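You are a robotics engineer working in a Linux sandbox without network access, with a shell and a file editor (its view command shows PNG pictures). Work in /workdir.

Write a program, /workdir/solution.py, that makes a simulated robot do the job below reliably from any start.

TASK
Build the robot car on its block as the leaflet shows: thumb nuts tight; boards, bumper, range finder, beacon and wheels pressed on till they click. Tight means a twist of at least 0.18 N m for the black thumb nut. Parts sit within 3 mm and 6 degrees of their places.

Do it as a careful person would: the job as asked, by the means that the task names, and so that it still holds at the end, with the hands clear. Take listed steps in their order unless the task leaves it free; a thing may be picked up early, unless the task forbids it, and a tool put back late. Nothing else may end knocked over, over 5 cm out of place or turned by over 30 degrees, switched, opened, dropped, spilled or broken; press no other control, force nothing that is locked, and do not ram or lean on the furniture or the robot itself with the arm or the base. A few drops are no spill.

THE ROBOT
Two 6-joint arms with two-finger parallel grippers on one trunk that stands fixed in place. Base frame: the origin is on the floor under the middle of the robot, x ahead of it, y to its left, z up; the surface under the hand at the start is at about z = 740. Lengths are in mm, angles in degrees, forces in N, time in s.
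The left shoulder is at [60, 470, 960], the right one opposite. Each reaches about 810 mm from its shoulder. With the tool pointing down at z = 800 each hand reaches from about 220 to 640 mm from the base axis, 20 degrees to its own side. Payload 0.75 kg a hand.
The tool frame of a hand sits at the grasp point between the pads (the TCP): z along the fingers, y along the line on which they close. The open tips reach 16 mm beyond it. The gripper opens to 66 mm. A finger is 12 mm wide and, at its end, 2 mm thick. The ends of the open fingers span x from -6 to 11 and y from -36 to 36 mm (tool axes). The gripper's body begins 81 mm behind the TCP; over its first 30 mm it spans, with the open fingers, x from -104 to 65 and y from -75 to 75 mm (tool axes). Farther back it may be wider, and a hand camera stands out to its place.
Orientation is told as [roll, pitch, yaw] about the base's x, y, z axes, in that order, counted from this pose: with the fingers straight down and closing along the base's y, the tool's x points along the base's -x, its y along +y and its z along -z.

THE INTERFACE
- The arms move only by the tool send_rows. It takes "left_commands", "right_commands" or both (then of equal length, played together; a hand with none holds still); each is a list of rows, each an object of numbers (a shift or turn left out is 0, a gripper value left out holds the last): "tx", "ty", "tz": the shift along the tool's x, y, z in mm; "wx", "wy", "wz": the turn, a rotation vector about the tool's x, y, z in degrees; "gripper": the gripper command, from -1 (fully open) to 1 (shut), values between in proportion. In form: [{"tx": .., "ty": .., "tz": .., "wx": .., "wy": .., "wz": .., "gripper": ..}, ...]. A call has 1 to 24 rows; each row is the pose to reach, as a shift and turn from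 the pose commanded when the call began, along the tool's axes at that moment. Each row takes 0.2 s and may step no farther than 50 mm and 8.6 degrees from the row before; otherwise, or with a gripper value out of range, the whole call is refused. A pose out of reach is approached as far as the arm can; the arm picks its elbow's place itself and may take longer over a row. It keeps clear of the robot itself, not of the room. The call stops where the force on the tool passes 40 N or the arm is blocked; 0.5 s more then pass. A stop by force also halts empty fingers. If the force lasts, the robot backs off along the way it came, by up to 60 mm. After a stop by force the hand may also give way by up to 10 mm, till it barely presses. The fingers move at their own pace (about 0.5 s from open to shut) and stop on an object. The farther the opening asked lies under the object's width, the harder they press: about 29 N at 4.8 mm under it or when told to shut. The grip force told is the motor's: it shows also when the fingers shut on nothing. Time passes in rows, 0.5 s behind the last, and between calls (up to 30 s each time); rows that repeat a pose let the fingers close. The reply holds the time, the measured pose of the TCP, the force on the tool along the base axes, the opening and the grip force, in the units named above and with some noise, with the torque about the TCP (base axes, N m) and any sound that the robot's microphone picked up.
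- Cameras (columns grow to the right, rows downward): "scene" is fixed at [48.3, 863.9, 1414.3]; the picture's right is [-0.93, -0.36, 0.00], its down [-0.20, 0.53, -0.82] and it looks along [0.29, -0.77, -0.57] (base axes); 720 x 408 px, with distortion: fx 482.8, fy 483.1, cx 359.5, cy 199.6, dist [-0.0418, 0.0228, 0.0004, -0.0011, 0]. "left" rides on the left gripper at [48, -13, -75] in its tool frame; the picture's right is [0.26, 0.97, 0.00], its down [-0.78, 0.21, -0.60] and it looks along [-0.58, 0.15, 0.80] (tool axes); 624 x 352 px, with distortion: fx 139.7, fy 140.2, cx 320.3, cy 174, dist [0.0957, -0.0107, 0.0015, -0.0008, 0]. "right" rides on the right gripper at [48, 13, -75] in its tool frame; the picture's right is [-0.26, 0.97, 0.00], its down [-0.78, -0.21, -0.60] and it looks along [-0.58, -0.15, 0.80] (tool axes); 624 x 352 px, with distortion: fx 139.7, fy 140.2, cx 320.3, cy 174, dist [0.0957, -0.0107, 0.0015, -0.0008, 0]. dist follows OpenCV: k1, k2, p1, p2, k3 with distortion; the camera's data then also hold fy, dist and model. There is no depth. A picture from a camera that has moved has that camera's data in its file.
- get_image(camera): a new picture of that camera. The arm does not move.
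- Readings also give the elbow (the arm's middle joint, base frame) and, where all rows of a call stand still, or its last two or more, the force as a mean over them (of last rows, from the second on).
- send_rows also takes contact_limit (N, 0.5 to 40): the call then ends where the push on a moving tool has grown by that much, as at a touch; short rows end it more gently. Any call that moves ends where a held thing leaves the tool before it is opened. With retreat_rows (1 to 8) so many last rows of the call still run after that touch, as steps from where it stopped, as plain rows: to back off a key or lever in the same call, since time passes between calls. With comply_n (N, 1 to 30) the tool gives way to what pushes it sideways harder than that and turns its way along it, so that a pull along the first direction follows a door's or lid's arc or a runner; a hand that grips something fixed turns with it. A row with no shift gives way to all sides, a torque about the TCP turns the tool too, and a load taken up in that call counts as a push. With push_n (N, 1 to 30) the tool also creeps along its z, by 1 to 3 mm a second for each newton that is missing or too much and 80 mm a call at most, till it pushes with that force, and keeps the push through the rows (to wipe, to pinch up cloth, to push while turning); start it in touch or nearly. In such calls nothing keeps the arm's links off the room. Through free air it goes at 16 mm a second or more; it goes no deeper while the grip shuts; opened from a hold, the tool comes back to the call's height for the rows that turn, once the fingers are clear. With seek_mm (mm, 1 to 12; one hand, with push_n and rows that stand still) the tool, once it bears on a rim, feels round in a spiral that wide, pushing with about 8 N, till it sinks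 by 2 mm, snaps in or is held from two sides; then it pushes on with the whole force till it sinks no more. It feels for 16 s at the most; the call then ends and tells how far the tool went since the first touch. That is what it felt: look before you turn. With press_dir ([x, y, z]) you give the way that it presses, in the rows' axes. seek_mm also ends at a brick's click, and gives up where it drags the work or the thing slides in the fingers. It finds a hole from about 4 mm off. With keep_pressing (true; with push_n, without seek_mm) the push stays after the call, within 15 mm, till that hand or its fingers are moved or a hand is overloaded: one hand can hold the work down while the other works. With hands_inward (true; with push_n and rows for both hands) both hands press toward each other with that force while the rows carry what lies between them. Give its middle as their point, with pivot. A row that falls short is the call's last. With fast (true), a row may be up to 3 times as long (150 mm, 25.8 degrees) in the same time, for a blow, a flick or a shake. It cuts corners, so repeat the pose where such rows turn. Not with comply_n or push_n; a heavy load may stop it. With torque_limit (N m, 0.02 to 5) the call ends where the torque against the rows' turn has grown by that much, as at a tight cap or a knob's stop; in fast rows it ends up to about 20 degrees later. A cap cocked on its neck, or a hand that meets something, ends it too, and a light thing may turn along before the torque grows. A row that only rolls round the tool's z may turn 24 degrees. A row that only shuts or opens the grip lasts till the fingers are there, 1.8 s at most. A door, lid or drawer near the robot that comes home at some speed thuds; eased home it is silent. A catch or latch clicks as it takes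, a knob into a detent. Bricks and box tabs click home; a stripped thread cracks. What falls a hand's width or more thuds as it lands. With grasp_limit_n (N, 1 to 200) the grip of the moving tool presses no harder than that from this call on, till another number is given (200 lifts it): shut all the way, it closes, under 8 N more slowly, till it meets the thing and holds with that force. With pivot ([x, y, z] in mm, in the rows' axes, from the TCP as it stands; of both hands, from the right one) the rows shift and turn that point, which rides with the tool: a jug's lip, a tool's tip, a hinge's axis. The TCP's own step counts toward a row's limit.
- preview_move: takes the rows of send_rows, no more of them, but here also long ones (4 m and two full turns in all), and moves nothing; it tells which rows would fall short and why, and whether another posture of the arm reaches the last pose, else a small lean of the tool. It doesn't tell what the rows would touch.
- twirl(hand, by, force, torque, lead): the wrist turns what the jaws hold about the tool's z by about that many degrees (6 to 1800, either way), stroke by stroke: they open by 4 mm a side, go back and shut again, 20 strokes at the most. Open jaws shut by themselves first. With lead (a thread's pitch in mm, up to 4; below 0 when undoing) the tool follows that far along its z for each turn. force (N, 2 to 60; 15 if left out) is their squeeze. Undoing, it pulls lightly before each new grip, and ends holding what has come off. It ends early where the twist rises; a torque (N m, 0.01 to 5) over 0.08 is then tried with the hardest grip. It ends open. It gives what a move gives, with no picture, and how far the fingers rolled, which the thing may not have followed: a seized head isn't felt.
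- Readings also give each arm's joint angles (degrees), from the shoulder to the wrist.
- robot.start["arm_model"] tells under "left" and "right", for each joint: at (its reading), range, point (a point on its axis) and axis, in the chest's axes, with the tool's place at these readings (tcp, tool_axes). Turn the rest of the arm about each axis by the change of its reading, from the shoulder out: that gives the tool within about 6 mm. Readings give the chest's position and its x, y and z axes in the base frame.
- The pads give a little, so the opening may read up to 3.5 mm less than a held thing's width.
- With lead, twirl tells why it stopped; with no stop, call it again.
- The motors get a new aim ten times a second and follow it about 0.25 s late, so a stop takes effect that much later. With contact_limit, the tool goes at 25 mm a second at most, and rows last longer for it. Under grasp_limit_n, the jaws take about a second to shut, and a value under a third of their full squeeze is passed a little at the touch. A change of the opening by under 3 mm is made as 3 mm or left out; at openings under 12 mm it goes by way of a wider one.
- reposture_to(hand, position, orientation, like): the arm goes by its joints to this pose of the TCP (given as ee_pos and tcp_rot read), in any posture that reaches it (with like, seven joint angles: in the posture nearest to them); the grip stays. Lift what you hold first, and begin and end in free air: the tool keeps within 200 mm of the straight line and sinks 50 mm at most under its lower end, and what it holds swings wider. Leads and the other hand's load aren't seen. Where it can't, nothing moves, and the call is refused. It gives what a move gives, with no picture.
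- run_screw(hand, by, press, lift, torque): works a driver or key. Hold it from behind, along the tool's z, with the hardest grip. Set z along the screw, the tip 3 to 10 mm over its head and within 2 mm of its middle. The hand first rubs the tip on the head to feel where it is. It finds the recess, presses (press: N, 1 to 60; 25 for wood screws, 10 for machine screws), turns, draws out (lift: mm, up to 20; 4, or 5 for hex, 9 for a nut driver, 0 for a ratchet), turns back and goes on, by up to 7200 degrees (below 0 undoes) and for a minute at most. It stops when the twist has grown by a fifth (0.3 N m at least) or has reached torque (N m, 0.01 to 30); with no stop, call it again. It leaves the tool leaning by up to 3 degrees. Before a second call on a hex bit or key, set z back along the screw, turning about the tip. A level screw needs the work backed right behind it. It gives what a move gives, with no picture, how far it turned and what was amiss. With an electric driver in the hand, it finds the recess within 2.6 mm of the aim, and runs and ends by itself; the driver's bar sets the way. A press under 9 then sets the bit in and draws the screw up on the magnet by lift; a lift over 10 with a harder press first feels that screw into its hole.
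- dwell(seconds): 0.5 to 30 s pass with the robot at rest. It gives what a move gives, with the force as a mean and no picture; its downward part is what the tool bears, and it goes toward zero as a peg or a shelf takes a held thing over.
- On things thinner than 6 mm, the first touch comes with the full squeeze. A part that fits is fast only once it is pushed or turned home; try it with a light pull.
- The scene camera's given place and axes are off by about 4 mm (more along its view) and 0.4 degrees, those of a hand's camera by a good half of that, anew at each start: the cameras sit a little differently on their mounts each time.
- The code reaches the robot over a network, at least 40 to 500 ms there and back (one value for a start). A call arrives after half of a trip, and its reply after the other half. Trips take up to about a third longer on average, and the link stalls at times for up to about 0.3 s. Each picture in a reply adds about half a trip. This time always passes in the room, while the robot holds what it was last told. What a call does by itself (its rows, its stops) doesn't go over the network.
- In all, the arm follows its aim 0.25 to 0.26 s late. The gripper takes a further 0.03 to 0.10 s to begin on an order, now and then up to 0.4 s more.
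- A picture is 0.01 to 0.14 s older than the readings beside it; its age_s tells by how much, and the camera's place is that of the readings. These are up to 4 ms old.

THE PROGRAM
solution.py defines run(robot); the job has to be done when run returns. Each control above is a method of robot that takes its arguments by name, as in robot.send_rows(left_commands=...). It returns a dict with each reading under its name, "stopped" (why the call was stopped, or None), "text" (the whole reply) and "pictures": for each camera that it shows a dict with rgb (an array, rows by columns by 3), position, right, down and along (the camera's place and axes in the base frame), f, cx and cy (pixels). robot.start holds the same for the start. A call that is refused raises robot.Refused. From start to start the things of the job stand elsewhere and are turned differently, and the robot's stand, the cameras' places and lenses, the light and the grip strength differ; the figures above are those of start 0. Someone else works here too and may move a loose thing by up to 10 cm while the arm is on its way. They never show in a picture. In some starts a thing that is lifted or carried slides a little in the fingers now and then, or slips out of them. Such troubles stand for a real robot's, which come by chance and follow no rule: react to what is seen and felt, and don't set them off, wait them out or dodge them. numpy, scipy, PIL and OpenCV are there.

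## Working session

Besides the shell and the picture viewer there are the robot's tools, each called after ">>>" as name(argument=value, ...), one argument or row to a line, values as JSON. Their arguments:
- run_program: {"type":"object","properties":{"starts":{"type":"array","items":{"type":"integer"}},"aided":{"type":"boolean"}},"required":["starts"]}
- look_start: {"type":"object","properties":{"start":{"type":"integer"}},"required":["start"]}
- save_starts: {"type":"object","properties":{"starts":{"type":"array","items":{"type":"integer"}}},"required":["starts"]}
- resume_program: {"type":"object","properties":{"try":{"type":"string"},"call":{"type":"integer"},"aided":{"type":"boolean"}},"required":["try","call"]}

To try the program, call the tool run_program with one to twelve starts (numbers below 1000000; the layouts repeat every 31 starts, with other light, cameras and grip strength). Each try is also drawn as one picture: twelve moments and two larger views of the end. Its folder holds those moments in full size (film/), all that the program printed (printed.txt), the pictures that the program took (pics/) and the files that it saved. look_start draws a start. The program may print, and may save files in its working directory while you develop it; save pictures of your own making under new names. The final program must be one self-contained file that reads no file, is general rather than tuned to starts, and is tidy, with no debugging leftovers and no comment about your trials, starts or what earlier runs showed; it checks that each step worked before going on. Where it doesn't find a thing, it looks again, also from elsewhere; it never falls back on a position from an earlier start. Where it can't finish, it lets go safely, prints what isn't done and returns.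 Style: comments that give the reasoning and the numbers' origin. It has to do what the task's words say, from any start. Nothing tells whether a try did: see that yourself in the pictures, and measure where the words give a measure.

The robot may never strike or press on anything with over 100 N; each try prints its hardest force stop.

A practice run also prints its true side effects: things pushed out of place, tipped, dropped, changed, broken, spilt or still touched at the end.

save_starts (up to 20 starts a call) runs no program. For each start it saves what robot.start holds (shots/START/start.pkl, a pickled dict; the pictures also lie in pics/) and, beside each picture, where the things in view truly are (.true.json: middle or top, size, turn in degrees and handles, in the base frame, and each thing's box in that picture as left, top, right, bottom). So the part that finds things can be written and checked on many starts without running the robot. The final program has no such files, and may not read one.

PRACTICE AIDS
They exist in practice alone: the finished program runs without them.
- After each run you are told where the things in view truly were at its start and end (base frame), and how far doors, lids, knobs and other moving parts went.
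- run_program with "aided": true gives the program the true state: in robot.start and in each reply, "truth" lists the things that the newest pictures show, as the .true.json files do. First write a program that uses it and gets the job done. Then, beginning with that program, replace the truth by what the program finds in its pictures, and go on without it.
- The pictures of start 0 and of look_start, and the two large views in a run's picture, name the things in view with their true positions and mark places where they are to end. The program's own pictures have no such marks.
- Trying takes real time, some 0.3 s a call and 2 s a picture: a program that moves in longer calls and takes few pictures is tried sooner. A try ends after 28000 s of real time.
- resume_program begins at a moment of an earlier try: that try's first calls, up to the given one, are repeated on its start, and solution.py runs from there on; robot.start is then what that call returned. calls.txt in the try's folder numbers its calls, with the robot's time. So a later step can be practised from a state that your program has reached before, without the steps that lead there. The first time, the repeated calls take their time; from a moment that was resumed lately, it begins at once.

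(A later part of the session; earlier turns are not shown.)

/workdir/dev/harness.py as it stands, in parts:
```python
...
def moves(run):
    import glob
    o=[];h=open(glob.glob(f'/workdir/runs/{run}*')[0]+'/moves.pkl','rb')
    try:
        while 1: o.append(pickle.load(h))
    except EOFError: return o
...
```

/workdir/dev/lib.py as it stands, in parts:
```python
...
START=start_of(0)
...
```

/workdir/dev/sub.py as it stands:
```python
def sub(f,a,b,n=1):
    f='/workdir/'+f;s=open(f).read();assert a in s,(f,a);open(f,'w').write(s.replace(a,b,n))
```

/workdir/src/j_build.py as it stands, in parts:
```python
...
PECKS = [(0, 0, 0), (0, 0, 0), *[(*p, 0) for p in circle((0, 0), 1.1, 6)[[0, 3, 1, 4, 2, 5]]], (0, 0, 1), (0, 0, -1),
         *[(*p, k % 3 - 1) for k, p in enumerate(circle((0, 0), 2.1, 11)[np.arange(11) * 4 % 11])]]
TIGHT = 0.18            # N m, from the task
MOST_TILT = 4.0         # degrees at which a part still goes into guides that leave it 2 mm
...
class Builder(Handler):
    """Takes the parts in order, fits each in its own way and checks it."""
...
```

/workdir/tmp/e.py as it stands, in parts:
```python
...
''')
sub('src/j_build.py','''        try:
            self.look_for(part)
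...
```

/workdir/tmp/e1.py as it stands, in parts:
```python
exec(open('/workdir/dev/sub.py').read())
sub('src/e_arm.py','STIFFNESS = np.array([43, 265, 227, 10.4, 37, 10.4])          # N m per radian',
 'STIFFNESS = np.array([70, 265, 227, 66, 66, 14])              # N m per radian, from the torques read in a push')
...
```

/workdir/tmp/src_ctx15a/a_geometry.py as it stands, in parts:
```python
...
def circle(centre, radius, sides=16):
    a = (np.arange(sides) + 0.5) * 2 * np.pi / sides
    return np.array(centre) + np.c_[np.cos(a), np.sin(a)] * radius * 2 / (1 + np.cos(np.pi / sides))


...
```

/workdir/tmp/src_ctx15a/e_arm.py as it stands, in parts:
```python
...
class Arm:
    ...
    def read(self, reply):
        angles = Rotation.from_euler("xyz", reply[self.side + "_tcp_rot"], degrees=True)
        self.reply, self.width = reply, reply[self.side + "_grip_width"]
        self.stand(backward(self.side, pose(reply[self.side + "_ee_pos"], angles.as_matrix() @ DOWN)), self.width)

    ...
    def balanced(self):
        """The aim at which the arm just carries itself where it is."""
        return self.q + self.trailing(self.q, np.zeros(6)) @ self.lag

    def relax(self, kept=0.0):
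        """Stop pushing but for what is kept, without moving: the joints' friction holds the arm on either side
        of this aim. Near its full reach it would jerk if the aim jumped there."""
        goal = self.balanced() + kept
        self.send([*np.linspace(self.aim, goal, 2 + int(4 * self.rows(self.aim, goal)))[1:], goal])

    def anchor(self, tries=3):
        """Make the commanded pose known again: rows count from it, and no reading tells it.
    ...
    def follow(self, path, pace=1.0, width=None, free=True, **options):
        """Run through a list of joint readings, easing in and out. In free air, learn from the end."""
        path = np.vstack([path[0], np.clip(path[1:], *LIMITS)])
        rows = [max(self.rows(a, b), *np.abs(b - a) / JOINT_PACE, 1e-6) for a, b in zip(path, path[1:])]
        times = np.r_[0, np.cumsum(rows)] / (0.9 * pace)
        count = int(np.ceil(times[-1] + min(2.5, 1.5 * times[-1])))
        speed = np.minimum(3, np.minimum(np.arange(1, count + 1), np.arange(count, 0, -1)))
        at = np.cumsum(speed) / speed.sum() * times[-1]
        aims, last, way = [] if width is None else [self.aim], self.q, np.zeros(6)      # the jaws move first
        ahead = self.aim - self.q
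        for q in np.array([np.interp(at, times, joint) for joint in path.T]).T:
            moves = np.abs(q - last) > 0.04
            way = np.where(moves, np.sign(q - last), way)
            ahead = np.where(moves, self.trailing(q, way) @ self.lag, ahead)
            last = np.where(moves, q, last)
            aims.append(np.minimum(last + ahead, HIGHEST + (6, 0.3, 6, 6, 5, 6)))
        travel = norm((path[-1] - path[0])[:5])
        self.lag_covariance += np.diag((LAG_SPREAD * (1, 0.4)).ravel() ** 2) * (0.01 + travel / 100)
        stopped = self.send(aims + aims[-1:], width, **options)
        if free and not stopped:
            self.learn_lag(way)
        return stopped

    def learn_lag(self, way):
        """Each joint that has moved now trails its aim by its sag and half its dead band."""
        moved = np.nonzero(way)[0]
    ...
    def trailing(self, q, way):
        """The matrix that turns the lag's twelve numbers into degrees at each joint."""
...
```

```bash
cd /workdir && cat dev/sub.py && cat dev/s.sh && cat dev/final.py && ls runs | tail -14 && cat src/i_move.py
```

```text
def sub(f,a,b,n=1):
    f='/workdir/'+f;s=open(f).read();assert a in s,(f,a);open(f,'w').write(s.replace(a,b,n))
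#!/bin/bash
# summary of the runs with this prefix (default: newest)
p=${1:-$(ls /workdir/runs | tail -1 | cut -c1-3)}
for d in /workdir/runs/${p}*; do echo "== $(basename $d) $(grep checkpoint $d/notes.txt | tail -1)"; grep -E "TROUBLE|FAILED|DONE|SLID|^room|^travel|FLIP|STRAYED|RIVAL|^lies" $d/notes.txt | cut -c1-140
awk '/^peck/{n++} /^placed/{printf "%s:%d ", substr($2,1,5), n; n=0} END{print ""}' $d/notes.txt; done
"""python dev/final.py: src/* without the dev lines -> solution.py, with checks for unused names and long lines."""
import ast,glob,re,collections
s=''.join(open(f).read() for f in sorted(glob.glob('/workdir/src/*.py')))
s=re.sub(r'\bP\((-?[\d.]+)\)',r'\1',s)
lines=s.split('\n');drop=set()
for n in ast.walk(ast.parse(s)):
    if isinstance(n,ast.Expr):
        v=n.value.body if isinstance(n.value,ast.IfExp) else n.value
        if isinstance(v,ast.Call) and getattr(v.func,'id','') in('note','debug','checkpoint'): drop|=set(range(n.lineno-1,n.end_lineno))
for k,l in enumerate(lines):
    if l.endswith('# dev'):
        drop.add(k)
        if l.lstrip().startswith('def '): drop.add(k-1)
s='\n'.join(l for k,l in enumerate(lines) if k not in drop)
tree=ast.parse(s);open('/workdir/solution.py','w').write(s);print(len(s.splitlines()),'lines')
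for k,l in enumerate(s.split('\n'),1):
    if len(l)>120: print('long',k,len(l),l.strip()[:60])
loads=collections.Counter(n.id for n in ast.walk(tree) if isinstance(n,ast.Name) and isinstance(n.ctx,ast.Load))
attrs=collections.Counter(n.attr for n in ast.walk(tree) if isinstance(n,ast.Attribute) and isinstance(n.ctx,ast.Load))
for n in ast.walk(tree):
    if isinstance(n,(ast.FunctionDef,ast.ClassDef)) and not loads[n.name]+attrs[n.name] and n.name not in('run','__init__'): print('unused def',n.name)
    if isinstance(n,ast.Attribute) and isinstance(n.ctx,ast.Store) and not attrs[n.attr]: print('unused attr',n.attr)
    if isinstance(n,ast.FunctionDef):
        used={m.id for m in ast.walk(n) if isinstance(m,ast.Name) and isinstance(m.ctx,ast.Load)}
        names={m.id for m in ast.walk(n) if isinstance(m,ast.Name) and isinstance(m.ctx,ast.Store)}|{a.arg for a in n.args.args}
        for x in names-used-{'_','self'}: print('unused in',n.name,x)
for n in tree.body:
    if isinstance(n,ast.Assign):
        for m in ast.walk(n.targets[0]):
            if isinstance(m,ast.Name) and not loads[m.id]: print('unused global',m.id)
import builtins
known={m.id for m in ast.walk(tree) if isinstance(m,ast.Name) and isinstance(m.ctx,ast.Store)}|{a.arg for a in ast.walk(tree) if isinstance(a,ast.arg)}|{n.name for n in ast.walk(tree) if isinstance(n,(ast.FunctionDef,ast.ClassDef,ast.ExceptHandler))}|{(a.asname or a.name) for a in ast.walk(tree) if isinstance(a,ast.alias)}|set(dir(builtins))
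print('undefined',set(loads)-known)
070_start65
070_start67
071_start69
071_start70
071_start71
071_start72
071_start73
071_start74
072_start74
072_start75
072_start76
072_start77
072_start78
072_start79


# ----------------------------------------------------------------------------------------------
# Handling: taking a part up, carrying it and letting it go.
# ----------------------------------------------------------------------------------------------

ROOM = 20.0             # mm kept from everything on a long move; the joints trail by up to half of it
ARC_STEPS = 25          # poses at which that is checked
# So much elbow with the shoulder takes a low hand straight up; the other takes it up and away from the robot.
RAISES = np.array([[0, -1, 0.5, 0, 0, 0], [0, -0.6, -0.7, 0, 0, 0]])
MOVED = 125.0           # mm round its place in which a part is looked for first: it may be moved by 100
# Six-steps in the tool's axes: how a part sits off in the jaws as a rule (it can pivot about y), and how
# it may have slid along the pads or been wrenched round.
IN_GRIP = np.array([0.7, 0.4, 0.5, 0.5, 2, 0.7])
SLIDES = grid(evenly(9, 1.5), [0], evenly(9, 1.5) + 3, [0], evenly(15, 3), [0])
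WRENCHES = grid([0], [0], evenly(1.5, 1.5), evenly(9, 1.5), evenly(3, 3), evenly(9, 1.5))
# Six-steps in the room's axes: the play that guides and studs leave a part, and how it may have come to
# lie on a rim.
IN_SEAT, ON_LIP = (0.7, 0.7, 0.3, 0.2, 0.2, 2), (6, 6, 3, 3, 3, 5)
SHIFTS = grid(evenly(6, 1.5), evenly(6, 1.5), evenly(7.5, 1.5) + 1.5, [0], [0], [0])
TILTS = grid([0], [0], evenly(3, 1.5), evenly(12, 4), evenly(12, 4), evenly(15, 3))
SHOWS, SURE = 0.55, 0.85      # worth and agreement together: 0.6 to 1.5 for the part itself, up to 0.7 for another


def spokes(wheel, e):
    """Above 0 if a picture speaks for spokes on a wheel's +y side. On their side a ring round the hub is light
    and dark five times: that makes up over half of its changes, and under a fifth on the other side."""
    side = np.sign(apply(inverse(wheel.T), e.view.camera.T[:3, 3])[1])
    ring = apply(wheel.T, np.insert(circle((0, 0), 15, 40), 1, 11 * side, axis=1))
    index, shows = e.pixels(apply(inverse(e.view.camera.T), ring))
    power = np.abs(np.fft.rfft(e.view.image.sum(2).take(index))) ** 2
    return side * shows.all() * (power[5] / (power[2:12].sum() + 1) - 0.35)


def attitudes(part, sieve, lead):
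    """How a part may lie that has about this outline: poses to fit from, their spreads, and a little
    extra for the likelier ones, which are on a face."""
    alike = sorted((sieve.near(apply(lead @ G, part.middle), [(lead @ G)[:3, :3]]) for G in part.overturns()),
                   key=lambda variant: -variant[0])
    lying = [sieve.near(apply(lead, part.middle), [turn(Z * yaw) @ R for yaw in range(0, 360, 15)]) for R in part.rests]
    found = [(T, (4, 4, 4, 8, 8, 8), 0.0) for _, T in alike[:4] + lying[:2]]
    for _, part.T in alike[:8] + lying:
        (R, tilt), centre = part.nearest_rest(), part.centre()
        T, on_table = shifted(part.resting(R), centre * (1, 1, 0)), part.raised() < 8
        if tilt < 35:
            found.append((T, ON_TABLE, 0.05) if on_table else
                         (shifted(T, centre - apply(T, part.middle)), (4, 4, 4, 3, 3, 8), 0.02))
    return found


def arcs(arm, goal, up):
    """Paths on which the joints turn evenly, raised at one end or both, with their heights; the lowest first."""
    t, paths = np.linspace(0, 1, ARC_STEPS), []
    start = arm.joints(arm.true_pose(arm.q))       # the same place, if need be with the elbow less straight
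    direct = np.linspace(start, arm.joints(goal), ARC_STEPS)
    heights, raised = (np.array([forward(arm.side, q)[2, 3] for q in direct + up * by]) for by in (0, 10))
    for first, last in itertools.product((0, 3, 6, 9, 12, 16, 21, 27, 35), repeat=2):
        waits = np.minimum((first / 25, last / 25), 0.25)
        share = np.interp(t, (waits[0], 1 - waits[1]), (0, 1))
        lift = np.interp(t, (0, 0.3, 0.7, 1), (0, first, last, 0))
        rise = np.interp(share, t, heights) + lift / 10 * np.interp(share, t, raised - heights)
        path = start + np.outer(share, direct[-1] - start) + np.outer(lift, up)
        paths.append((0.8 * rise.max() + 0.2 * rise.mean(), np.clip(path, *LIMITS)))
    return sorted(paths, key=lambda p: p[0])


def clearly_better(agreement, than):
    return agreement > 1.3 * than + 0.05


class Handler(Bench):
    """Moves the hands and the parts among what is known, and finds again what is lost."""

    def obstacles(self, but=None):
        return [node for node in self.known() + self.unseen if node is not but]

    def use(self, arm):
        """Make room for this arm."""
        for other in self.arms:
            if other is not arm and norm(other.tool.T[:3, 3] - station(other.side, *PARKED)[:3, 3]) > 60:
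                self.travel(other, station(other.side, *PARKED))

    def travel(self, arm, goal, width=None):
        """Go to a pose by a low arc that keeps clear."""
        points, obstacles = hand_points(max(arm.width, width or 0))[0][::2], self.obstacles(arm.held)
        if arm.held:
            points = np.vstack([points, apply(arm.held.T, np.vstack([arm.held.corners, arm.held.skin[0]]))])

        def room(q):
            among_things = clearance(obstacles, apply(arm.true_pose(q), points), 0.0, ROOM)
            return min(among_things, arm.over_platform(q, points) + 8)

        def lack(q):
            """The share of the room that is missing; near the ends little more is wanted than they have."""
            wanted = min([ROOM] + [has - 2 + 0.15 * norm(arm.true_pose(q)[:3, 3] - place) for place, has in ends])
            return (wanted - room(q)) / (max(wanted, 0) + 4)

        ends = [(T[:3, 3], room(arm.joints(T))) for T in (arm.tool.T, goal)]
        best, order = (np.inf, None), list(range(ARC_STEPS))
        for up in RAISES:
            for height, path in arcs(arm, goal, up):
                cost = height / 1200            # a tenth of the room is worth 120 mm of height
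                for k in order:
                    if (cost := max(cost, height / 1200 + lack(path[k]))) >= best[0]:
                        order.sort(key=lambda other: abs(other - k))      # the next arc may well fail there too
                        break
                best = min(best, (cost, path), key=lambda b: b[0])
            if (missing := max(map(lack, best[1]))) < 0.15:
                break
        note("travel", arm.side, missing, room(max(best[1], key=lack)), up[2], arm.tool.T[:3, 3].round(), goal[:3, 3].round()) if missing > 0.15 or up[2] < 0 else None
        if missing > 0.85:                      # that is all of ROOM
            raise Failed(f"the {arm.side} arm has no clear way")
        self.check(arm, arm.follow(best[1], width=width))

    def check(self, arm, stopped):
        if arm.held and arm.width < 5:
            raise Failed(f"the {arm.held.name} fell out of the jaws")
        if stopped:
            raise Failed(f"the {arm.side} arm was stopped ({stopped})")

    def go(self, arm, goal, pace=0.4, free=True):
        self.check(arm, arm.follow(arm.line(goal), pace, free=free))

    # Looking.

    def scene(self, arm, part):
        return self.with_last(part) + arm.fingers

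    def sight_both(self, arm, part, view, reaches=(6, 3)):
        """Fit the tool and this part to a picture. Returns how well the part agrees, and the car."""
        wanted = [node for node in self.car() + [self.studs] if node is not part] + [part]
        before, was = arm.tool.T, part.T  # dev
        agreement = arm.sight(view, self.scene(arm, part), [part], wanted, reaches)
        debug(self, arm, view, self.scene(arm, part), part, agreement, before, was)
        return agreement[part][0], self.pooled(agreement)

    def inspect(self, arm, part, reaches=(6, 3), view=None):
        return self.sight_both(arm, part, view or arm.view(), reaches)[0]

    def jostle(self, part, views, nodes):
        """Fit a part that may lie askew on something, near where it is taken to be."""
        for view, steps in itertools.product(views[:1], (SHIFTS, TILTS)):
            snap(view, nodes, [part], part, steps @ adjoint(inverse(part.world()) @ pose(part.centre())).T, 20)
        part.expect((2, 2, 2, 4, 4, 4), pose(part.centre()))
        return fit(views, nodes, [part], [part], (6, 4, 3))[part][0]

    def around(self, place, radius, pitch=4):
        cells = lattice((-radius, radius), (-radius, radius), pitch)
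        return cells[np.linalg.norm(cells, axis=1) <= radius] + (*place[:2], 0)

    def still_there(self, arm, part, view):
        """Whether no other place near by suits the part clearly better than the one remembered."""
        evidence = [Evidence(view, self.with_last(part)[:-1], arm.fingers)]
        remembered, places = part.T, self.around(part.centre(), MOVED) + Z * part.raised()
        stayed = self.fit_on_table(part, remembered, evidence, (12, 6, 3))
        there = part.T
        _, T = self.guess(part, evidence, places, remembered[:3, :3])
        moved, part.T = (0, there) if T is None else self.judge(part, T, evidence)
        shift, angle = part.off(there)
        note("there?", part.name, stayed, "else", moved, shift, angle)
        part.T = there
        return stayed > AGREES / 2 and (moved < max(AGREES, 1.25 * stayed) or (shift < 4 and angle < 10))

    def glances(self, stops):
        """Where a hand is stopped on its way, its picture is still worth having."""
        evidence = []
        for arm, T in stops:
            with contextlib.suppress(Failed):
                self.use(arm)
                self.travel(arm, T, FULLY_OPEN)
            evidence.append(self.glance(arm))
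        return evidence

    def round_about(self, place, away, spins):
        """Views of a place from several sides, by the nearer arm as far as it can."""
        return [(arm, T) for arm in sorted(self.arms, key=lambda a: norm(SHOULDERS[a.side] - place))
                for T in self.viewpoints(arm, place, away, spins, beside=60)][:len(spins)]

    def close_looks(self, part, place):
        return self.glances(self.round_about(place, 20 + part.radius, (-135, -45, 45, 135)))

    def leads(self, part, evidence, spots):
        """Poses over these spots of the table, on it or on something, where something unknown shows."""
        spots = spots[(spots[:, 0] > TABLE_AREA[0][0])]
        cells = np.vstack([spots + Z * (TABLE_TOP + z) for z in range(6, 140, 6)])
        cells = cells[oddness(evidence, cells) > 0.6]
        room = np.min([distance(node.solids, apply(inverse(node.world()), cells))
                       for node in self.known() if node is not self.leaflet], 0)
        cells = cells[(room > 2) & (room < part.radius)]
        return Sieve(evidence, part).leads(cells) if len(cells) else []

    def follow_chassis(self, evidence):
        """The chassis lies loose between lips of its block that are 3 mm high. A part that jams, or jaws
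        that slip round a tight nut, may draw it out."""
        was, fits = self.chassis.T, []
        views = sorted((e.view for e in evidence), key=lambda view: norm(view.camera.T[:3, 3] - was[:3, 3]))[:3]
        for self.chassis.T, spread, reaches in ((self.block.T, IN_SEAT, (5, 3)), (self.block.T, ON_LIP, (12, 8, 5, 3)),
                                                (was, ON_LIP, (20, 14, 10, 6, 3))):
            self.chassis.expect(spread)
            fits.append((self.pooled(fit(views, self.known(), [self.chassis], self.car(), reaches)), self.chassis.T))
        agreement, T = max(fits, key=lambda f: f[0])
        out = np.abs(apply(T, self.studs.corners) - apply(self.block.T, self.studs.corners)).max() > 2
        self.chassis.T = was if agreement < AGREES else T if out else self.block.T
        note("chassis?", np.array([f[0] for f in fits]), step_of(inverse(self.block.T) @ T), "OUT" * (self.chassis.T is not self.block.T))

    def audit(self, evidence):
        """Count as lost the loose parts that don't show where they were: what falls may knock another
        part away, and come to lie in its place."""
        for part in [part for part in self.parts if part.found and not part.fitted]:
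            remembered, points = part.T, apply(part.T, part.skin[0])
            views = [e.view for e in evidence if e.pixels(apply(inverse(e.view.camera.T), points))[1].mean() > 0.15]
            views.sort(key=lambda view: norm(view.camera.T[:3, 3] - part.centre()))
            odd = oddness(evidence, points)
            if odd.sum() > 0.3 * np.count_nonzero(odd):
                part.expect(ON_TABLE, pose(part.centre()))
                agreement, count = fit(views[:3], self.with_last(part), [part], [part], (5, 3))[part]
                part.T, part.found = remembered, agreement > AGREES or count < 30
                note("STRAYED", part.name, agreement, count) if not part.found else None
        for e in evidence:
            e.explain(self.known())

    def look_for(self, part):
        """Look round the place where a part was last, then over the whole table, and closely at
        what may be the part."""
        part.attach(None)
        part.found, part.votes, tried = False, 0.0, []
        place = part.centre() * (1, 1, 0) + Z * (TABLE_TOP + 20)
        for stops, spots in ((self.round_about(place, 170, (-120, 0, 120)), self.around(place, 1.5 * MOVED, 6)),
                             ([(arm, station(arm.side, *s)) for arm in self.arms for s in SURVEY],
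                              lattice(*TABLE_AREA, 6) + Y * self.chassis.T[1, 3])):
            evidence = self.glances(stops)
            self.follow_chassis(evidence)
            self.audit(evidence)
            most, best = len(tried) + 3, (0, None, None)
            for T in self.leads(part, evidence, spots):
                lead = apply(T, part.middle)
                if best[0] < SURE and len(tried) < most and all(norm(lead - other) > 30 for other in tried):
                    tried.append(lead)
                    best = max(best, self.examine(part, T), key=lambda b: b[0])
            if best[0] > 0:
                part.T, part.found = part.levelled(best[1]), True
                self.tell_ends(part, best[2], self.with_last(part))
                note("lies", part.name, part.found, best[0], part.centre().round(), part.T[2, :3].round(2), part.raised())
                return
        raise Failed(f"the {part.name} can't be found")

    def round_up(self, parts):
        """Look for those of these parts that are missing: they would be obstacles that aren't known."""
        for part in parts:
            if not part.found:
                with contextlib.suppress(Failed):
                    self.look_for(part)

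    def examine(self, part, lead):
        """Look at a lead from four sides. Returns how well the part suits what is there (0 if it doesn't,
        or another lost part does clearly better), its pose and the views."""
        place = apply(lead, part.middle)
        self.unseen.append(Node("lead", lead, part.solids))      # whatever it is, the hands have to go round it
        close = self.close_looks(part, place)
        self.unseen.pop()
        score, T = self.suits(part, close, place)
        rivals = (self.suits(other, close, place)[0] for other in self.parts if not other.found and other is not part)
        if score and any(rival > score + 0.15 for rival in rivals):
            note("RIVAL", part.name, score)
            score = 0
        return score, T, [e.view for e in close]

    def suits(self, part, close, place):
        """The best score and pose of a part at a place. Turned over, it may look much the same; then
        it is rather taken to have its old side up."""
        views, sieve, last, best = [e.view for e in close], Sieve(close, part), part.T, (0, None)
        for lead in self.leads(part, close, self.around(place, 25))[:1]:
            for part.T, spread, likely in attitudes(part, sieve, lead):
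                part.expect(spread, pose(part.centre()))
                agreement = fit(views, self.with_last(part), [part], [part], (8, 5, 3))[part][0]
                worth = sieve.worth(part.T[None, :3, :3], part.centre()[None])[0]
                gap = clearance(self.known(), apply(part.T, np.vstack([part.corners, part.skin[0]])))
                likely += part.T[2, :3] @ (0.04 * last[2, :3] + 0.01 * Z) - 0.04 * np.clip(abs(gap) - 1.5, 0, 6)
                note("examine", part.name, worth, agreement, likely, part.centre().round(), part.T[2, :3].round(1)) if worth + agreement + likely > best[0] - 0.1 else None
                if agreement > AGREES / 2 and worth + agreement > SHOWS and abs(gap) < 8:
                    best = max(best, (worth + agreement + likely, part.T), key=lambda b: b[0])
        part.T = last
        return best

    def tell_ends(self, part, views, nodes):
        """Weigh the details that tell a part from itself half turned. Returns whether it was taken rightly."""
        if part.alike is not None and part.votes < np.inf:
            part.votes += sum(rather(view, nodes, part, part.T @ part.alike) for view in views)
            note("FLIP" if part.votes < 0 else "votes", part.votes / 1e4)
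        if part.votes < 0:
            part.T, part.votes = part.T @ part.alike, -part.votes
            return False
        return True

    def face_out(self, wheel):
        """Look squarely at the sides of a wheel, and tell its pose so that its spokes will face outward."""
        def size(stop):
            """How large its +y side shows: 1 if squarely from 100 mm."""
            eye = apply(inverse(wheel.T) @ stop[1], stop[0].camera.T[:3, 3])
            return 100 * eye[1] / (eye @ eye)

        stops = sorted(((arm, T) for arm in self.arms for beside in (0, 100) for T in
                        self.viewpoints(arm, wheel.centre(), 25, range(0, 360, 30), beside=beside)), key=size)
        evidence = self.glances([stop for stop in stops[:1] + stops[-1:] if abs(size(stop)) > 0.2])
        wheel.expect(ON_TABLE, pose(wheel.centre()))
        fit([e.view for e in evidence], self.with_last(wheel), [wheel], [wheel], (5, 3))
        note("spokes", np.array([spokes(wheel, e) * wheel.out[1] for e in evidence]))
        if sum(spokes(wheel, e) for e in evidence) * wheel.out[1] < -0.1:      # as a rule it stands the right way round
            wheel.T = wheel.T @ overturn(0)
        wheel.votes = np.inf

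    def watch(self, arm, share=1.0):
        """See how the held part sits in the jaws. One picture hardly tells how far it has gone along the
        camera's view, so a slide is rather taken to go the way of its weight."""
        part, pinch = arm.held, arm.tool.T @ pose(PINCH)
        if part.grip.rough:
            return
        view, nodes, was = arm.view(), self.scene(arm, part), part.T
        play = IN_GRIP + (0, 0, 0, part.grip.slant / 3, 0, 0)
        part.expect(play, pinch)
        (still, points), moved = fit([view], nodes, [part], [part], (5, 3))[part], []
        for steps, looser in ((SLIDES, (1.5, 1, 2, 1, 3, 1)), (WRENCHES, (1, 1, 1, 4, 1, 3))):
            part.T, shifts = was, steps[:, :3] @ pinch[:3, :3].T
            odds = 1 - 0.025 * np.linalg.norm(shifts[:, :2], axis=1) - 0.005 * np.abs(shifts[:, 2])
            snap(view, nodes, [part], part, steps @ adjoint(inverse(part.world()) @ pinch).T, 28, odds)
            part.expect(play * looser, pinch)
            moved.append((fit([view], nodes, [part], [part], (8, 5, 3))[part][0], part.T))
        agreement, part.T = max(moved, key=lambda m: m[0])
        if (agreement - still) * np.sqrt(points) <= 1.8:       # the looser fit gains up to 1.3 by chance
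            part.T = was
        note("SLID", part.name, still, np.array([m[0] for m in moved]), step_of(inverse(pose(PINCH)) @ part.T @ inverse(was) @ pose(PINCH)), arm.width) if part.T is not was else None
        part.expect(play * share, pinch)
        if self.inspect(arm, part, (5, 3), view) < AGREES / 2:
            raise Failed(f"the {part.name} doesn't show where it should be in the jaws")

    # Gripping and letting go.

    def approach(self, leg):
        """Bring the hand over the part and look. Returns whether the plan still holds: the part may lie the other
        way round, or so turned that a leaning hand has no room."""
        arm, part = leg.arm, leg.part
        part.T = leg.start
        self.use(arm)
        self.travel(arm, backed(part.T @ leg.grip.T, STANDOFF), leg.grip.opening)
        view = arm.view()
        if not self.still_there(arm, part, view):
            raise Failed(f"the {part.name} isn't where it was")
        part.expect(ON_TABLE, pose(part.centre()))
        self.inspect(arm, part, view=view)
        swept, margins = sweep(leg.grip, False)
        room = clearance(self.obstacles(part), apply(part.T, swept), margins / 2)
        note("REPLAN", room, arm.slack(part.T @ leg.grip.T)) if room <= -1 or arm.slack(part.T @ leg.grip.T) <= -2 else None
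        return self.tell_ends(part, [view], self.scene(arm, part)) and room > -1 and arm.slack(part.T @ leg.grip.T) > -2

    def pick(self, arm, part, grip):
        self.go(arm, backed(part.T @ grip.T, 16))
        part.expect((1.5, 1.5, 0.3, 0.2, 0.2, 2), pose(part.centre()))
        if self.inspect(arm, part) < AGREES / 2:
            raise Failed(f"the {part.name} isn't where it was")
        arm.settle(backed(part.T @ grip.T, 16), (1, 1, 3), PINCH, 3)
        arm.settle(part.T @ grip.T, (1.2, 1.2, 1.0), PINCH, 4)
        note("gripping", part.name, arm.miss(part.T @ grip.T, PINCH))
        if norm(arm.miss(part.T @ grip.T, PINCH)) > 10:
            raise Failed(f"something keeps the hand from the {part.name}")
        if part is self.deck:                 # the tips go down on it, to get all the height of the guides
            self.go(arm, shifted(part.T @ grip.T, -Z * 3), 0.2, free=False)
        arm.grip(0)
        note("width", arm.width, grip.width)
        if not (7 if grip.rough else grip.width - 5.7) < arm.width < grip.width + 2.3:      # the pads give by 1.7
            raise Failed(f"the jaws didn't get the {part.name}")
        lift = LIFT if part.raised() < 30 else max(LIFT, part.entry + HOVER)      # off the car, clear of its stud
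        # The jaws have centred it and turned it square to themselves.
        six = step_of(inverse(arm.tool.T) @ part.T @ grip.T) * (1, 0, 1, 0, 1, 0)
        part.T, part.parent, part.grip, arm.held = step(six) @ inverse(grip.shut), arm.tool, grip, part
        self.draw_out(arm, Z * lift)
        self.watch(arm)

    def draw_out(self, arm, by, pace=0.4):
        """A hand that stays a centimetre short has the part caught on something, and mustn't carry it off."""
        goal = arm.true_pose(np.clip(arm.joints(shifted(arm.tool.T, by)), *LIMITS))
        self.go(arm, goal, pace)
        note("short by", arm.miss(goal)) if norm(arm.miss(goal)) > 3 else None
        if arm.miss(goal) @ by > 10 * norm(by):
            raise Failed(f"the {arm.held.name} is caught")

    def holding(self, arm, T):
        """The tool's pose at which the held part has the pose T."""
        return T @ inverse(arm.held.T)

    def has_room(self, arm, T):
        """Whether the hand can put the part there as it really holds it."""
        tool = self.holding(arm, T)
        room = clearance(self.obstacles(arm.held), apply(tool, hand_points(arm.width)[0]))
        note("room", room, arm.joints(tool)) if room < 0.5 or arm.slack(tool) < 0.7 else None
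        return arm.slack(tool) > 0.1 and room > -1.5

    def let_go(self, arm, opening, parent=None):
        """The arm eases off first, or it would spring away and take the part along."""
        if not (arm.held and arm.held.clicked):      # after a click it has done so
            arm.relax()
        if arm.held:
            arm.held.attach(parent)
        arm.held = None
        arm.grip(opening)
        arm.follow(arm.line(backed(arm.tool.T, STANDOFF)), 0.4)

    def set_down(self, arm, T):
        """A part that has turned in the jaws is put down level. Where that takes more reach than the arm has,
        the hand would stay far up; so it keeps to the plan, and the part tips back when it is let go."""
        def tool(height):
            level, planned = self.holding(arm, shifted(T, Z * height)), T @ part.grip.T
            lowest = apply(planned @ part.T, part.corners)[:, 2].min() - apply(T, part.corners)[:, 2].min()
            note("AS PLANNED", lowest) if arm.slack(self.holding(arm, T)) <= 0.3 else None
            return level if arm.slack(self.holding(arm, T)) > 0.3 else shifted(planned, Z * (height - lowest))

        part = arm.held
        self.travel(arm, tool(LIFT))
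        self.watch(arm)
        self.go(arm, tool(-1.5), 0.25, free=False)
        self.let_go(arm, max(arm.width + 14, part.grip.opening))
        part.T, part.found = T, not part.grip.rough
        if part.found:
            part.expect(ON_TABLE, pose(part.centre()))
            self.inspect(arm, part, (8, 5, 3))
```

```bash
cd /workdir && cat dev/lib.py | head -120 && cat dev/harness.py && cat tmp/full.py
```

```text
"offline: all of src in this namespace plus viewing helpers"
import glob,re,pickle,json,time,sys,os
P=lambda v:v
for f in sorted(glob.glob('/workdir/src/*.py')): exec(compile(open(f).read(),f,'exec'))
exec(open('/workdir/dev/harness.py').read())
from PIL import Image
def load(f): return Loader(open(f,'rb')).load()
def label(im,t):
    im=np.ascontiguousarray(im);cv2.putText(im,str(t),(3,14),0,0.45,(255,255,0),1);return im
def sheet(ims,cols,fn='/workdir/tmp/a.png'):
    h=max(i.shape[0] for i in ims);w=max(i.shape[1] for i in ims);rows=-(-len(ims)//cols);o=np.zeros((rows*h,cols*w,3),np.uint8)
    for k,i in enumerate(ims): o[k//cols*h:k//cols*h+i.shape[0],k%cols*w:k%cols*w+i.shape[1]]=i
    Image.fromarray(o).save(fn)
def pictures(run,side=None):
    o=[]
    for f in sorted(glob.glob(f'{run}/pics/*.png')):
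        n,s=os.path.basename(f)[:-4].split('_')[:2]
        if s=='scene' or (side and s!=side) or not os.path.exists(f[:-3]+'json'): continue
        p=json.load(open(f[:-3]+'json'));p['rgb']=np.array(Image.open(f).convert('RGB'));p['side']=s;p['n']=int(n);o.append(p)
    return o
def start_of(k):
    class R: start=pickle.load(open(f'/workdir/shots/{k}/start.pkl','rb'))
    return R
def see(a,p,w=66): a.stand(backward(a.side,camera_pose(p)@inverse(a.told_mount)),w)
def ovs(run,ns=None,cols=4,size=300):
    run=glob.glob(f'/workdir/runs/{run}*')[0];fs=sorted(glob.glob(run+'/ov*.jpg'));fs=[f for f in fs if ns is None or int(f[-8:-4]) in ns];ims=[]
    for f in fs:
        im=np.array(Image.open(f));k=size/max(im.shape[:2]);ims.append(label(cv2.resize(im,None,fx=k,fy=k,interpolation=cv2.INTER_AREA),f[-8:-4]))
    sheet(ims,cols)
def offline(run,n):
    class R: start=Refused=None
    os.chdir('/workdir/tmp');b=resumed(R(),run,n);os.chdir('/workdir');return b
def why(b,p,end=True,top=3):
    obs=b.obstacles(p);ghost=Node('ghost',np.eye(4),p.solids)
    for a in b.arms:
        rows=[]
        for T in p.twins(b.seat(p) if end else p.world())[::3 if p.period==0 else 1]:
            tools=T@np.array([g.T for g in p.grips]);c=strain(a,tools,p.entry+HOVER if end else LIFT);ghost.T=T
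            for k in np.nonzero(np.isfinite(c))[0]:
                g=p.grips[k];pts,m=hand_points(min(g.opening,g.width+RELEASE) if end else g.opening)
                sw=np.vstack([apply(backed(tools[k],by),pts) for by in (0,20,STANDOFF)])
                r=[(clearance([o],sw,np.tile(m,3),4.),o.name) for o in obs]+[(clearance([ghost],sw,0,4.),'own')]
                rows.append((min(r),np.degrees(np.arccos(-tools[k][2,2].clip(-1,1))),tools[k][2,0]>0,apply(g.T,PINCH),c[k]))
        rows.sort(key=lambda r:-r[0][0]);print(' ',p.name,'end' if end else 'start',a.side,len(rows),' '.join(f'[{r[0][0]:.1f} {r[0][1]} lean{r[1]:.0f} up{int(r[2])} {r[3].round()} c{r[4]:.1f}]' for r in rows[:top]))
def shot(run,n):
    "Builder and View as they were at debug picture n"
    S=pickle.load(open(glob.glob(f'/workdir/runs/{run}*/st{n}.pkl')[0],'rb'))
    class R: start=pickle.load(open('/workdir/shots/0/start.pkl','rb'))
    b=Builder(R());restore(b,S);a=[x for x in b.arms if x.side==S['side']][0]
    v=a.view(R.start['pictures'][a.side]);v.image=S['image'].astype(np.float32);return b,a,v,b.part(S['part'])
def zoom(v,nodes,c,h,size=330,edges=True):
    T=v.camera.world();z=c-T[:3,3];z/=norm(z);x=np.cross(T[:3,1],z);x/=norm(x);y=np.cross(z,x)
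    a=(np.arange(size)-size/2+.5)/size*2*h;A,B=np.meshgrid(a,a);uv=v.pixels(c+A[...,None]*x+B[...,None]*y).astype(np.float32)
    im=(255*(cv2.remap(v.image,uv,None,cv2.INTER_CUBIC).clip(0,255)/255)**.7).astype(np.uint8)
    l,t=np.maximum(uv.reshape(-1,2).min(0).astype(int)-2,0);r,b=np.minimum(uv.reshape(-1,2).max(0).astype(int)+3,(WIDTH,HEIGHT));col=draw(v,nodes,(l,t,r,b),4)[0]
    col=cv2.remap(col,(uv-np.float32([l,t])+.5)*4-.5,None,cv2.INTER_LINEAR).clip(0,255).astype(np.uint8)
    if edges: g=cv2.Canny(col,10,24)>0;im[g&(np.indices(g.shape).sum(0)%4<2)]=(255,0,255)
    return im
def dry(b):
    "make sends only record"
    b.sent=[]
    for a in b.arms:
        def snd(aims,width=None,a=a,**k):
            b.sent.append((a.side,a.aim.copy(),np.array(aims)));a.aim=np.array(aims[-1]);a.stand(a.aim.copy(),a.width if width is None else width)
        a.send=snd
    return b
def shots(pat,name,held=None,fitted=False):
    o=[]
    for f in sorted(glob.glob(f'/workdir/runs/{pat}*/st*.pkl')):
        S=pickle.load(open(f,'rb'))
        if name in S['part'] and held in (None,any(a[2] for a in S['arms'])): o.append((f.split('/')[-2],int(f.split('st')[-1][:-4])))
    return o
def drawn(v,nodes,c,h,size=330):
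    w=copy.copy(v);w.image=soften(draw(v,nodes)[0],2,.6);return zoom(w,[],c,h,size,False)
def evid(b,S):
    restore(b,S);a=[x for x in b.arms if x.side==S['side']][0]
    v=a.view(START.start['pictures'][a.side]);v.image=S['image'].astype(np.float32);return Evidence(v,b.known(),a.fingers)
START=start_of(0)
def drops(pat='05'):
    return sorted(glob.glob(f'/workdir/runs/{pat}*/drop*.pkl'),key=lambda f:(f.split('/')[-2],int(f.split('drop')[-1][:-4])))
def dropped(f):
    D=pickle.load(open(f,'rb'));b=Builder(START);far=[evid(b,S) for S in D['far']];close=[evid(b,S) for S in D['close']]
    return b,b.part(D['part']),far,close,D
def glanced(run,first,count):
    "Builder and the evidence of so many glances from call first on"
    ns=sorted(n for n in (int(f.split('gl')[-1][:-4]) for f in glob.glob(f'/workdir/runs/{run}*/gl*.pkl')) if n>=first)[:count]
    b=Builder(START);return b,[evid(b,pickle.load(open(glob.glob(f'/workdir/runs/{run}*/gl{n}.pkl')[0],'rb'))) for n in ns],ns
def taken(run):
    "call number -> picture"
    run=glob.glob(f'/workdir/runs/{run}*')[0];gi=[int(l.split()[0]) for l in open(run+'/calls.txt') if l.split()[-1]=='get_image']
    ps=[p for p in sorted(pictures(run),key=lambda p:p['n']) if p['n']>0];return dict(zip(gi[-len(ps):],ps))
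def replay(b,ps):
    o=[]
    for p in ps:
        a=[x for x in b.arms if x.side==p['side']][0];see(a,p);v=a.view(p);b.sight_car(a,v,(5,3));o.append(Evidence(v,b.known(),a.fingers))
    return o
def searches(run):
    "(last debug picture, the one after the search) for each trouble that led to a search"
    o=[];last=None;wait=False
    for l in open(glob.glob(f'/workdir/runs/{run}*')[0]+'/notes.txt'):
        if m:=re.match(r'  #(\d+)',l): last=int(m[1])
        if l.startswith('TROUBLE'): wait=True
        if l.startswith('lies') and wait and last: o.append((last,l.split('True')[0].split('False')[0][5:].strip()));wait=False
    return sorted(set(o))
import pickle,time,os,sys
np.set_printoptions(suppress=True,linewidth=220,precision=2)
class Proxy:
    "counts and logs calls"
    def __init__(s,robot,n=0,verbose=False):
        s.robot,s.n,s.start,s.Refused,s.verbose,s.log=robot,n,robot.start,robot.Refused,verbose,open('log.txt','w')
    def __getattr__(s,name):
        def call(**kw):
            r=getattr(s.robot,name)(**kw);s.n+=1
            a={k:(len(v) if k.endswith('commands') else v) for k,v in kw.items()}
            print('####',s.n,name,a,'\n',r.get('text'),file=s.log,flush=True)
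            return r
        return call
def _cls(n): return globals()[n]
def _new(n): c=globals()[n];return c.__new__(c)
class _Named:
    pass
class Saver(pickle.Pickler):
    def persistent_id(s,o):
        if isinstance(o,Proxy): return 'robot'
        if (isinstance(o,type) or callable(o)) and globals().get(getattr(o,'__name__',''),None) is o and getattr(o,'__module__',None)==_cls.__module__: return 'g:'+o.__name__
class Loader(pickle.Unpickler):
    robot=None
    def persistent_load(s,p): return Loader.robot if p=='robot' else globals()[p[2:]]
def dump(o,f):
    with open(f,'wb') as h: Saver(h).dump(o)
def overlay(v,nodes,window=None,s=2,gamma=.75):
    window=window or (0,0,WIDTH,HEIGHT);l,t,r,b=window
    col,near,num,_=draw(v,nodes,window,s)
    im=cv2.resize(v.image[t:b,l:r],None,fx=s,fy=s,interpolation=cv2.INTER_CUBIC).clip(0,255);im=(255*(im/255)**gamma).astype(np.uint8)
    g=col.sum(2);e=np.zeros(g.shape,bool);e[:,1:]|=np.abs(np.diff(g,axis=1))>14;e[1:]|=np.abs(np.diff(g,axis=0))>14
    im[e]=(0.5*im[e]+0.5*np.array([255,40,255])).astype(np.uint8);return im
def note(*a):
    print(*[f'{x:.2f}' if isinstance(x,(float,np.floating)) else x for x in a],flush=True,file=NOTES)
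NOTES=open('notes.txt','a') if 'runs' in os.getcwd() else sys.stdout
SHOW=[0]
def debug(b,arm,view,nodes,part,agreement,before,was):
    n=getattr(arm.robot,'n',0);f=lambda v:'['+' '.join(f'{x:.1f}' for x in v)+']'
    ref=max((x for x in agreement if x is not part),key=lambda x:agreement[x][1])
    note(f'  #{n} see {agreement[part][0]:.2f}/{agreement[part][1]} {ref.name[:5]} {agreement[ref][0]:.2f} tool',f(step_of(inverse(before)@arm.tool.T)),'part',f(step_of(pose(-part.middle)@inverse(was)@part.T@pose(part.middle))))
    pickle.dump(dict(state(b),side=arm.side,part=part.name,image=view.image.astype(np.float16),extra=None),open(f'st{n}.pkl','wb'))
    l,t,r,bb=view.window([part],45)
    if r-l>8 and bb-t>8: cv2.imwrite(f'ov{n:04d}.jpg',overlay(view,nodes,(l,t,r,bb),3 if r-l<170 else 2)[...,::-1])
def state(b):
    nodes=[b.table,b.chassis,b.block,b.studs,b.leaflet,b.stand]+b.parts;nm=lambda n:None if n is None else n.name if n.name!='tool' else [a.side for a in b.arms if a.tool is n][0]
    plain=lambda o:{k:v for k,v in vars(o).items() if k in('T','found','fitted','votes','error','covariance','lag','lag_covariance','q','aim','width','balance','blur','told_mount','reply','clicked')}
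    S=dict(nodes={n.name:(plain(n),nm(n.parent)) for n in nodes},fixed=[n.name for n in b.fixed],unseen=[(n.name,n.T,[s.corners for s in n.solids]) for n in b.unseen[1:]],arms=[(plain(a),a.camera.T,nm(a.held)) for a in b.arms])
    for a in S['arms']: a[0]['reply']={k:v for k,v in a[0]['reply'].items() if k not in('pictures',)}
    return S
def restore(b,S):
    nodes={n.name:n for n in [b.table,b.chassis,b.block,b.studs,b.leaflet,b.stand]+b.parts};nodes.update({a.side:a.tool for a in b.arms});nodes[None]=None
    for k,(d,p) in S['nodes'].items(): d.pop('raised',0);vars(nodes[k]).update(d);nodes[k].parent=nodes[p]
    b.fixed=[nodes[k] for k in S['fixed']];b.unseen+=[Node(n,T,[Solid(c,DARK) for c in cs]) for n,T,cs in S['unseen']]
    for a,(d,C,h) in zip(b.arms,S['arms']): vars(a).update({k:v for k,v in d.items() if not k.startswith('lag') or d['lag'].ndim==1});a.camera.T=C;a.held=nodes[h];a.held and setattr(a.held,'grip',a.held.grips[0]);q=a.q;a.q=None;a.stand(q,a.width)
def checkpoint(b,what='',extra=None):
    n=b.arms[0].robot.n;S=state(b);S['extra']=extra;pickle.dump(S,open(f'cp{n}.pkl','wb'));note('== checkpoint',n,what)
def resumed(robot,run,n):
    import glob
    S=pickle.load(open(glob.glob(f'/workdir/runs/{run}*/cp{n}.pkl')[0],'rb'))
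    robot=Proxy(robot,n);robot.start=pickle.load(open('/workdir/shots/0/start.pkl','rb'));b=Builder(robot);restore(b,S);b.extra=S['extra'];return b
def truth_of(b,name):
    r=max((a.reply for a in b.arms),key=lambda r:r.get('time',0));t=r.get('truth') or []
    return [(x['centre'],x['yaw'],x.get('tilt')) for x in (t['things'] if isinstance(t,dict) else t) if name in x['name']]
_send=Arm.send
def send(a,aims,width=None,**kw):
    q0,a0=a.q.copy(),a.aim.copy();r=_send(a,aims,width,**kw)
    if 'runs' in os.getcwd():
        with open('moves.pkl','ab') as h: pickle.dump(dict(n=a.robot.n,side=a.side,q0=q0,a0=a0,aims=np.array(aims),q=a.q.copy(),lag=a.lag.copy(),F=a.reply[a.side+'_contact_force'],M=a.reply[a.side+'_wrist_torque'],t=a.reply['time'],held=a.held and a.held.name,stopped=r),h)
    return r
Arm.send=send
def moves(run):
    import glob
    o=[];h=open(glob.glob(f'/workdir/runs/{run}*')[0]+'/moves.pkl','rb')
    try:
        while 1: o.append(pickle.load(h))
    except EOFError: return o
def extra_text(r): return [l for l in r['text'].split('\n') if not l.startswith(('left_','right_','chest','time','left joints','right joints'))]
_run=run
def run(robot):
    import traceback
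    build=Builder.build
    def logged(b):
        try: build(b);note('DONE')
        except Exception as e: note('FAILED',e,'' if isinstance(e,Failed) else traceback.format_exc());raise
    Builder.build=logged
    _run(Proxy(robot))
```

```bash
cd /workdir && cat > tmp/q.py <<'E'
exec(open('/workdir/dev/lib.py').read())
b=Builder(START)
for run in sorted(glob.glob('runs/07[012]*')):
    run=run.split('/')[1];o=[]
    for m in moves(run):
        a=[x for x in b.arms if x.side==m['side']][0]
        d=m['aims'][-1]-m['q']-a.trailing(m['q'],np.zeros(6))@m['lag']
        if np.abs(d).max()>2.6 and not m['stopped']: o.append(f"{m['n']}:{np.abs(d).argmax()}={np.abs(d).max():.1f}{(m['held'] or '-')[:5]}")
    print(run,' '.join(o))
E
python tmp/q.py
```

```text
070_start48 238:1=2.8bumpe 239:1=3.2bumpe 263:1=2.6drive 264:1=3.1drive 710:1=2.6contr 823:1=2.8bread 824:1=3.2bread 835:5=2.8- 836:5=2.9- 837:5=2.9- 947:1=2.9range 1026:0=3.9left  1027:0=5.7left  1028:0=7.4left  1313:2=2.8right 1326:0=4.0right 1327:0=5.6right
070_start49 148:1=3.0bumpe 149:1=3.5bumpe 170:1=2.7drive 374:5=2.9- 377:5=2.8- 725:5=2.6- 749:1=2.9contr 786:1=2.7bread 787:1=3.2bread 906:1=2.9range 985:0=4.1left  986:0=5.8left  1064:0=3.8right 1065:0=5.6right 1066:0=7.2right
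070_start63 201:1=2.9bumpe 202:1=3.2bumpe 241:1=2.7drive 242:1=3.2drive 432:5=3.1- 435:5=3.0- 627:5=2.8- 651:1=2.8contr 814:1=3.0range 844:0=4.1left  845:0=5.4left  873:0=3.9right 874:0=5.6right 875:0=7.2right
070_start64 147:1=2.8bumpe 148:1=3.2bumpe 172:1=2.7drive 173:1=3.2drive 174:1=3.7drive 181:1=2.6drive 182:1=3.1drive 183:1=3.6drive 184:1=4.1drive 195:1=2.7drive 196:1=3.1drive 197:1=3.4drive 198:1=4.0drive 216:1=3.1drive 217:1=3.6drive 218:1=4.1drive 276:1=2.6drive 463:5=3.2- 465:5=2.9- 727:1=2.7contr 753:1=2.9bread 801:1=2.6beaco 861:1=2.8range 887:0=4.0left  888:0=5.4left  915:0=4.2right 916:0=6.0right
070_start65 162:1=3.1bumpe 236:1=3.1drive 424:5=2.8- 426:5=3.4- 638:5=2.9- 689:1=2.6bread 846:0=4.0left  847:0=5.7left  882:0=4.1right 883:0=5.9right 890:0=4.1right 891:0=5.9right 892:0=7.2right
070_start67 150:1=3.0bumpe 151:1=3.4bumpe 152:1=3.8bumpe 224:2=2.9- 375:5=3.1- 377:5=3.2- 635:2=2.8contr 789:1=3.0range 790:1=3.5range 817:0=4.1left  818:0=5.5left  819:0=7.2left  825:0=3.8left  851:0=3.9right 852:0=5.5right
071_start69 216:1=2.9bumpe 260:1=2.6drive 460:5=2.8- 778:1=3.1bread 779:1=3.6bread 780:1=4.1bread 781:1=4.8bread 793:2=3.1bread 794:2=2.7bread 796:1=3.8bread 797:2=3.8bread 798:1=4.1bread 857:1=2.8bread 858:1=3.4bread 859:1=3.9bread 860:1=4.5bread 867:1=2.9bread 868:1=3.3bread 1124:0=3.9left  1151:0=3.7right 1152:0=5.3right 1153:0=7.0right
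071_start70 148:1=3.0bumpe 149:1=3.3bumpe 674:1=2.7contr 898:2=2.7-
071_start71 226:1=2.9bumpe 249:1=2.6drive 450:5=2.8- 452:5=2.9- 742:1=2.8contr 743:1=3.2contr 949:1=2.9range 974:0=4.1left  975:0=5.8left  989:0=3.8left  990:0=5.5left  991:0=7.2left  1018:0=3.9right 1019:0=5.4right
071_start72 311:1=2.8bumpe 312:1=3.2bumpe 336:1=3.1drive 498:5=3.1- 500:5=3.0- 700:5=2.7- 909:1=2.8range 937:0=4.1left  938:0=5.8left  963:0=4.0right 964:0=5.4right
071_start73 177:1=2.7bumpe 178:1=3.3bumpe 179:1=3.7bumpe 269:1=3.1short 410:5=3.1- 650:1=2.7contr 814:1=2.9range 838:0=3.9left  839:0=5.7left  840:0=7.5left  871:0=3.6right 872:0=5.5right 873:0=7.2right
071_start74 
072_start74 202:1=2.7bumpe 203:1=3.2bumpe 204:1=3.7bumpe 224:1=2.8drive 225:1=3.3drive 226:1=3.8drive 227:1=4.4drive 242:1=3.2drive 243:1=4.0drive 244:1=4.5drive 251:1=2.8drive 252:1=3.4drive 253:1=3.9drive 254:1=4.5drive 268:1=2.8drive 269:1=3.2drive 270:1=4.2drive 271:1=4.4drive 331:1=2.7drive 780:1=3.0bread 781:1=3.5bread 969:1=3.0range 996:0=4.1left  997:0=5.5left  1023:0=4.0right 1024:0=5.3right
072_start75 181:1=2.7bumpe 182:1=3.3bumpe 225:1=3.0drive 618:5=2.6- 920:1=2.6bread 921:1=3.1bread 922:1=3.7bread 923:1=4.1bread 931:1=2.7bread 932:1=3.1bread 1020:1=2.9range 1049:0=4.1left  1050:0=5.8left  1051:0=7.4left  1054:0=7.6- 1056:2=13.6- 1121:0=3.9left  1122:0=5.7left  1123:0=7.3left  1148:0=4.1right 1149:0=5.8right 1163:0=3.8right 1164:0=5.5right 1165:0=7.2right
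072_start76 146:1=2.8bumpe 167:1=2.6drive 372:5=2.7- 374:5=2.9- 376:5=2.7- 626:1=2.9contr 649:1=2.6bread 1086:1=3.0range 1112:0=4.0left  1113:0=5.4left  1140:0=4.0right 1141:0=5.8right
072_start77 177:1=2.8bumpe 178:1=3.3bumpe 179:1=3.7bumpe 180:1=4.2bumpe 181:1=4.6bumpe 199:1=2.7bumpe 200:1=3.1bumpe 201:1=3.6bumpe 202:1=4.0bumpe 203:1=4.5bumpe 211:1=2.8bumpe 212:1=3.3bumpe 213:1=3.8bumpe 214:1=4.2bumpe 215:1=4.7bumpe 230:1=2.9bumpe 231:1=3.3bumpe 232:1=3.8bumpe 233:1=4.2bumpe 234:1=4.6bumpe 275:1=2.8bumpe 276:1=3.3bumpe 485:5=2.6- 487:5=2.7- 770:1=2.7contr 771:1=3.1contr 811:1=3.0bread 812:1=3.5bread 937:1=2.8range 962:0=3.9left  963:0=5.3left  964:0=6.9left  993:0=4.1right 994:0=5.8right 995:0=7.5right
072_start78 152:1=2.9bumpe 173:1=2.9drive 429:5=2.6- 444:5=2.6- 764:1=2.6beaco 833:0=3.8left  834:0=5.6left  835:0=7.3left  861:0=4.0right 862:0=5.7right 863:0=7.3right
072_start79 226:1=2.8bumpe 227:1=3.2bumpe 464:5=3.4- 723:1=2.8bread 724:1=3.3bread 942:1=2.6range 971:0=3.8left  972:0=5.6left  973:0=7.3left  999:0=3.9right 1000:0=5.4right
```

```bash
cd /workdir && python - <<'E'
exec(open('dev/sub.py').read())
sub('src/e_arm.py','''        goal = self.balanced() + kept
''','''        if np.abs(self.aim - self.q).max() > 6.5:      # from about 7 degrees on the robot gives up an aim, untold
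            self.anchor()
        goal = self.balanced() + kept
''')
sub('src/e_arm.py','''        if free and not stopped:
            self.learn_lag(way)
''','''        if free and not stopped:
            if np.abs(self.aim - self.balanced()).max() > 5:      # friction makes 3 degrees at most
                self.anchor()
                return "it ended far off its aim"
            self.learn_lag(way)
''')
sub('src/j_build.py','''[np.arange(11) * 4 % 11])]]
''','''[np.arange(11) * 4 % 11])],
         *[(*p, 0) for p in circle((0, 0), 3.3, 4)[[0, 2, 1, 3]]]]
''')
E
grep -n "def circle" -A6 src/a_geometry.py; python dev/build.py tmp/full.py; python - <<'E'
exec(open('/workdir/dev/lib.py').read())
print(np.array(PECKS).round(1)[-6:])
E
```

```text
117:def circle(centre, radius, sides=16):
118-    a = (np.arange(sides) + 0.5) * 2 * np.pi / sides
119-    return np.array(centre) + np.c_[np.cos(a), np.sin(a)] * radius * 2 / (1 + np.cos(np.pi / sides))
120-
121-
122-def rod(centre, radius, ends, colour, axis=2, sides=16):
123-    return prism(circle(centre, radius, sides), ends, colour, axis)
2835 lines
[[-0.9  1.9 -1. ]
 [-0.9 -1.9  0. ]
 [ 2.7  2.7  0. ]
 [-2.7 -2.7  0. ]
 [-2.7  2.7  0. ]
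 [ 2.7 -2.7  0. ]]
```

```bash
cd /workdir && python - <<'E'
exec(open('dev/sub.py').read())
sub('src/j_build.py','''         *[(*p, 0) for p in circle((0, 0), 3.3, 4)[[0, 2, 1, 3]]]]
''','''         (3.3, 0, 0), (-3.3, 0, 0), (0, 3.3, 0), (0, -3.3, 0)]
''')
E
python dev/build.py tmp/full.py
```

```text
2835 lines
```

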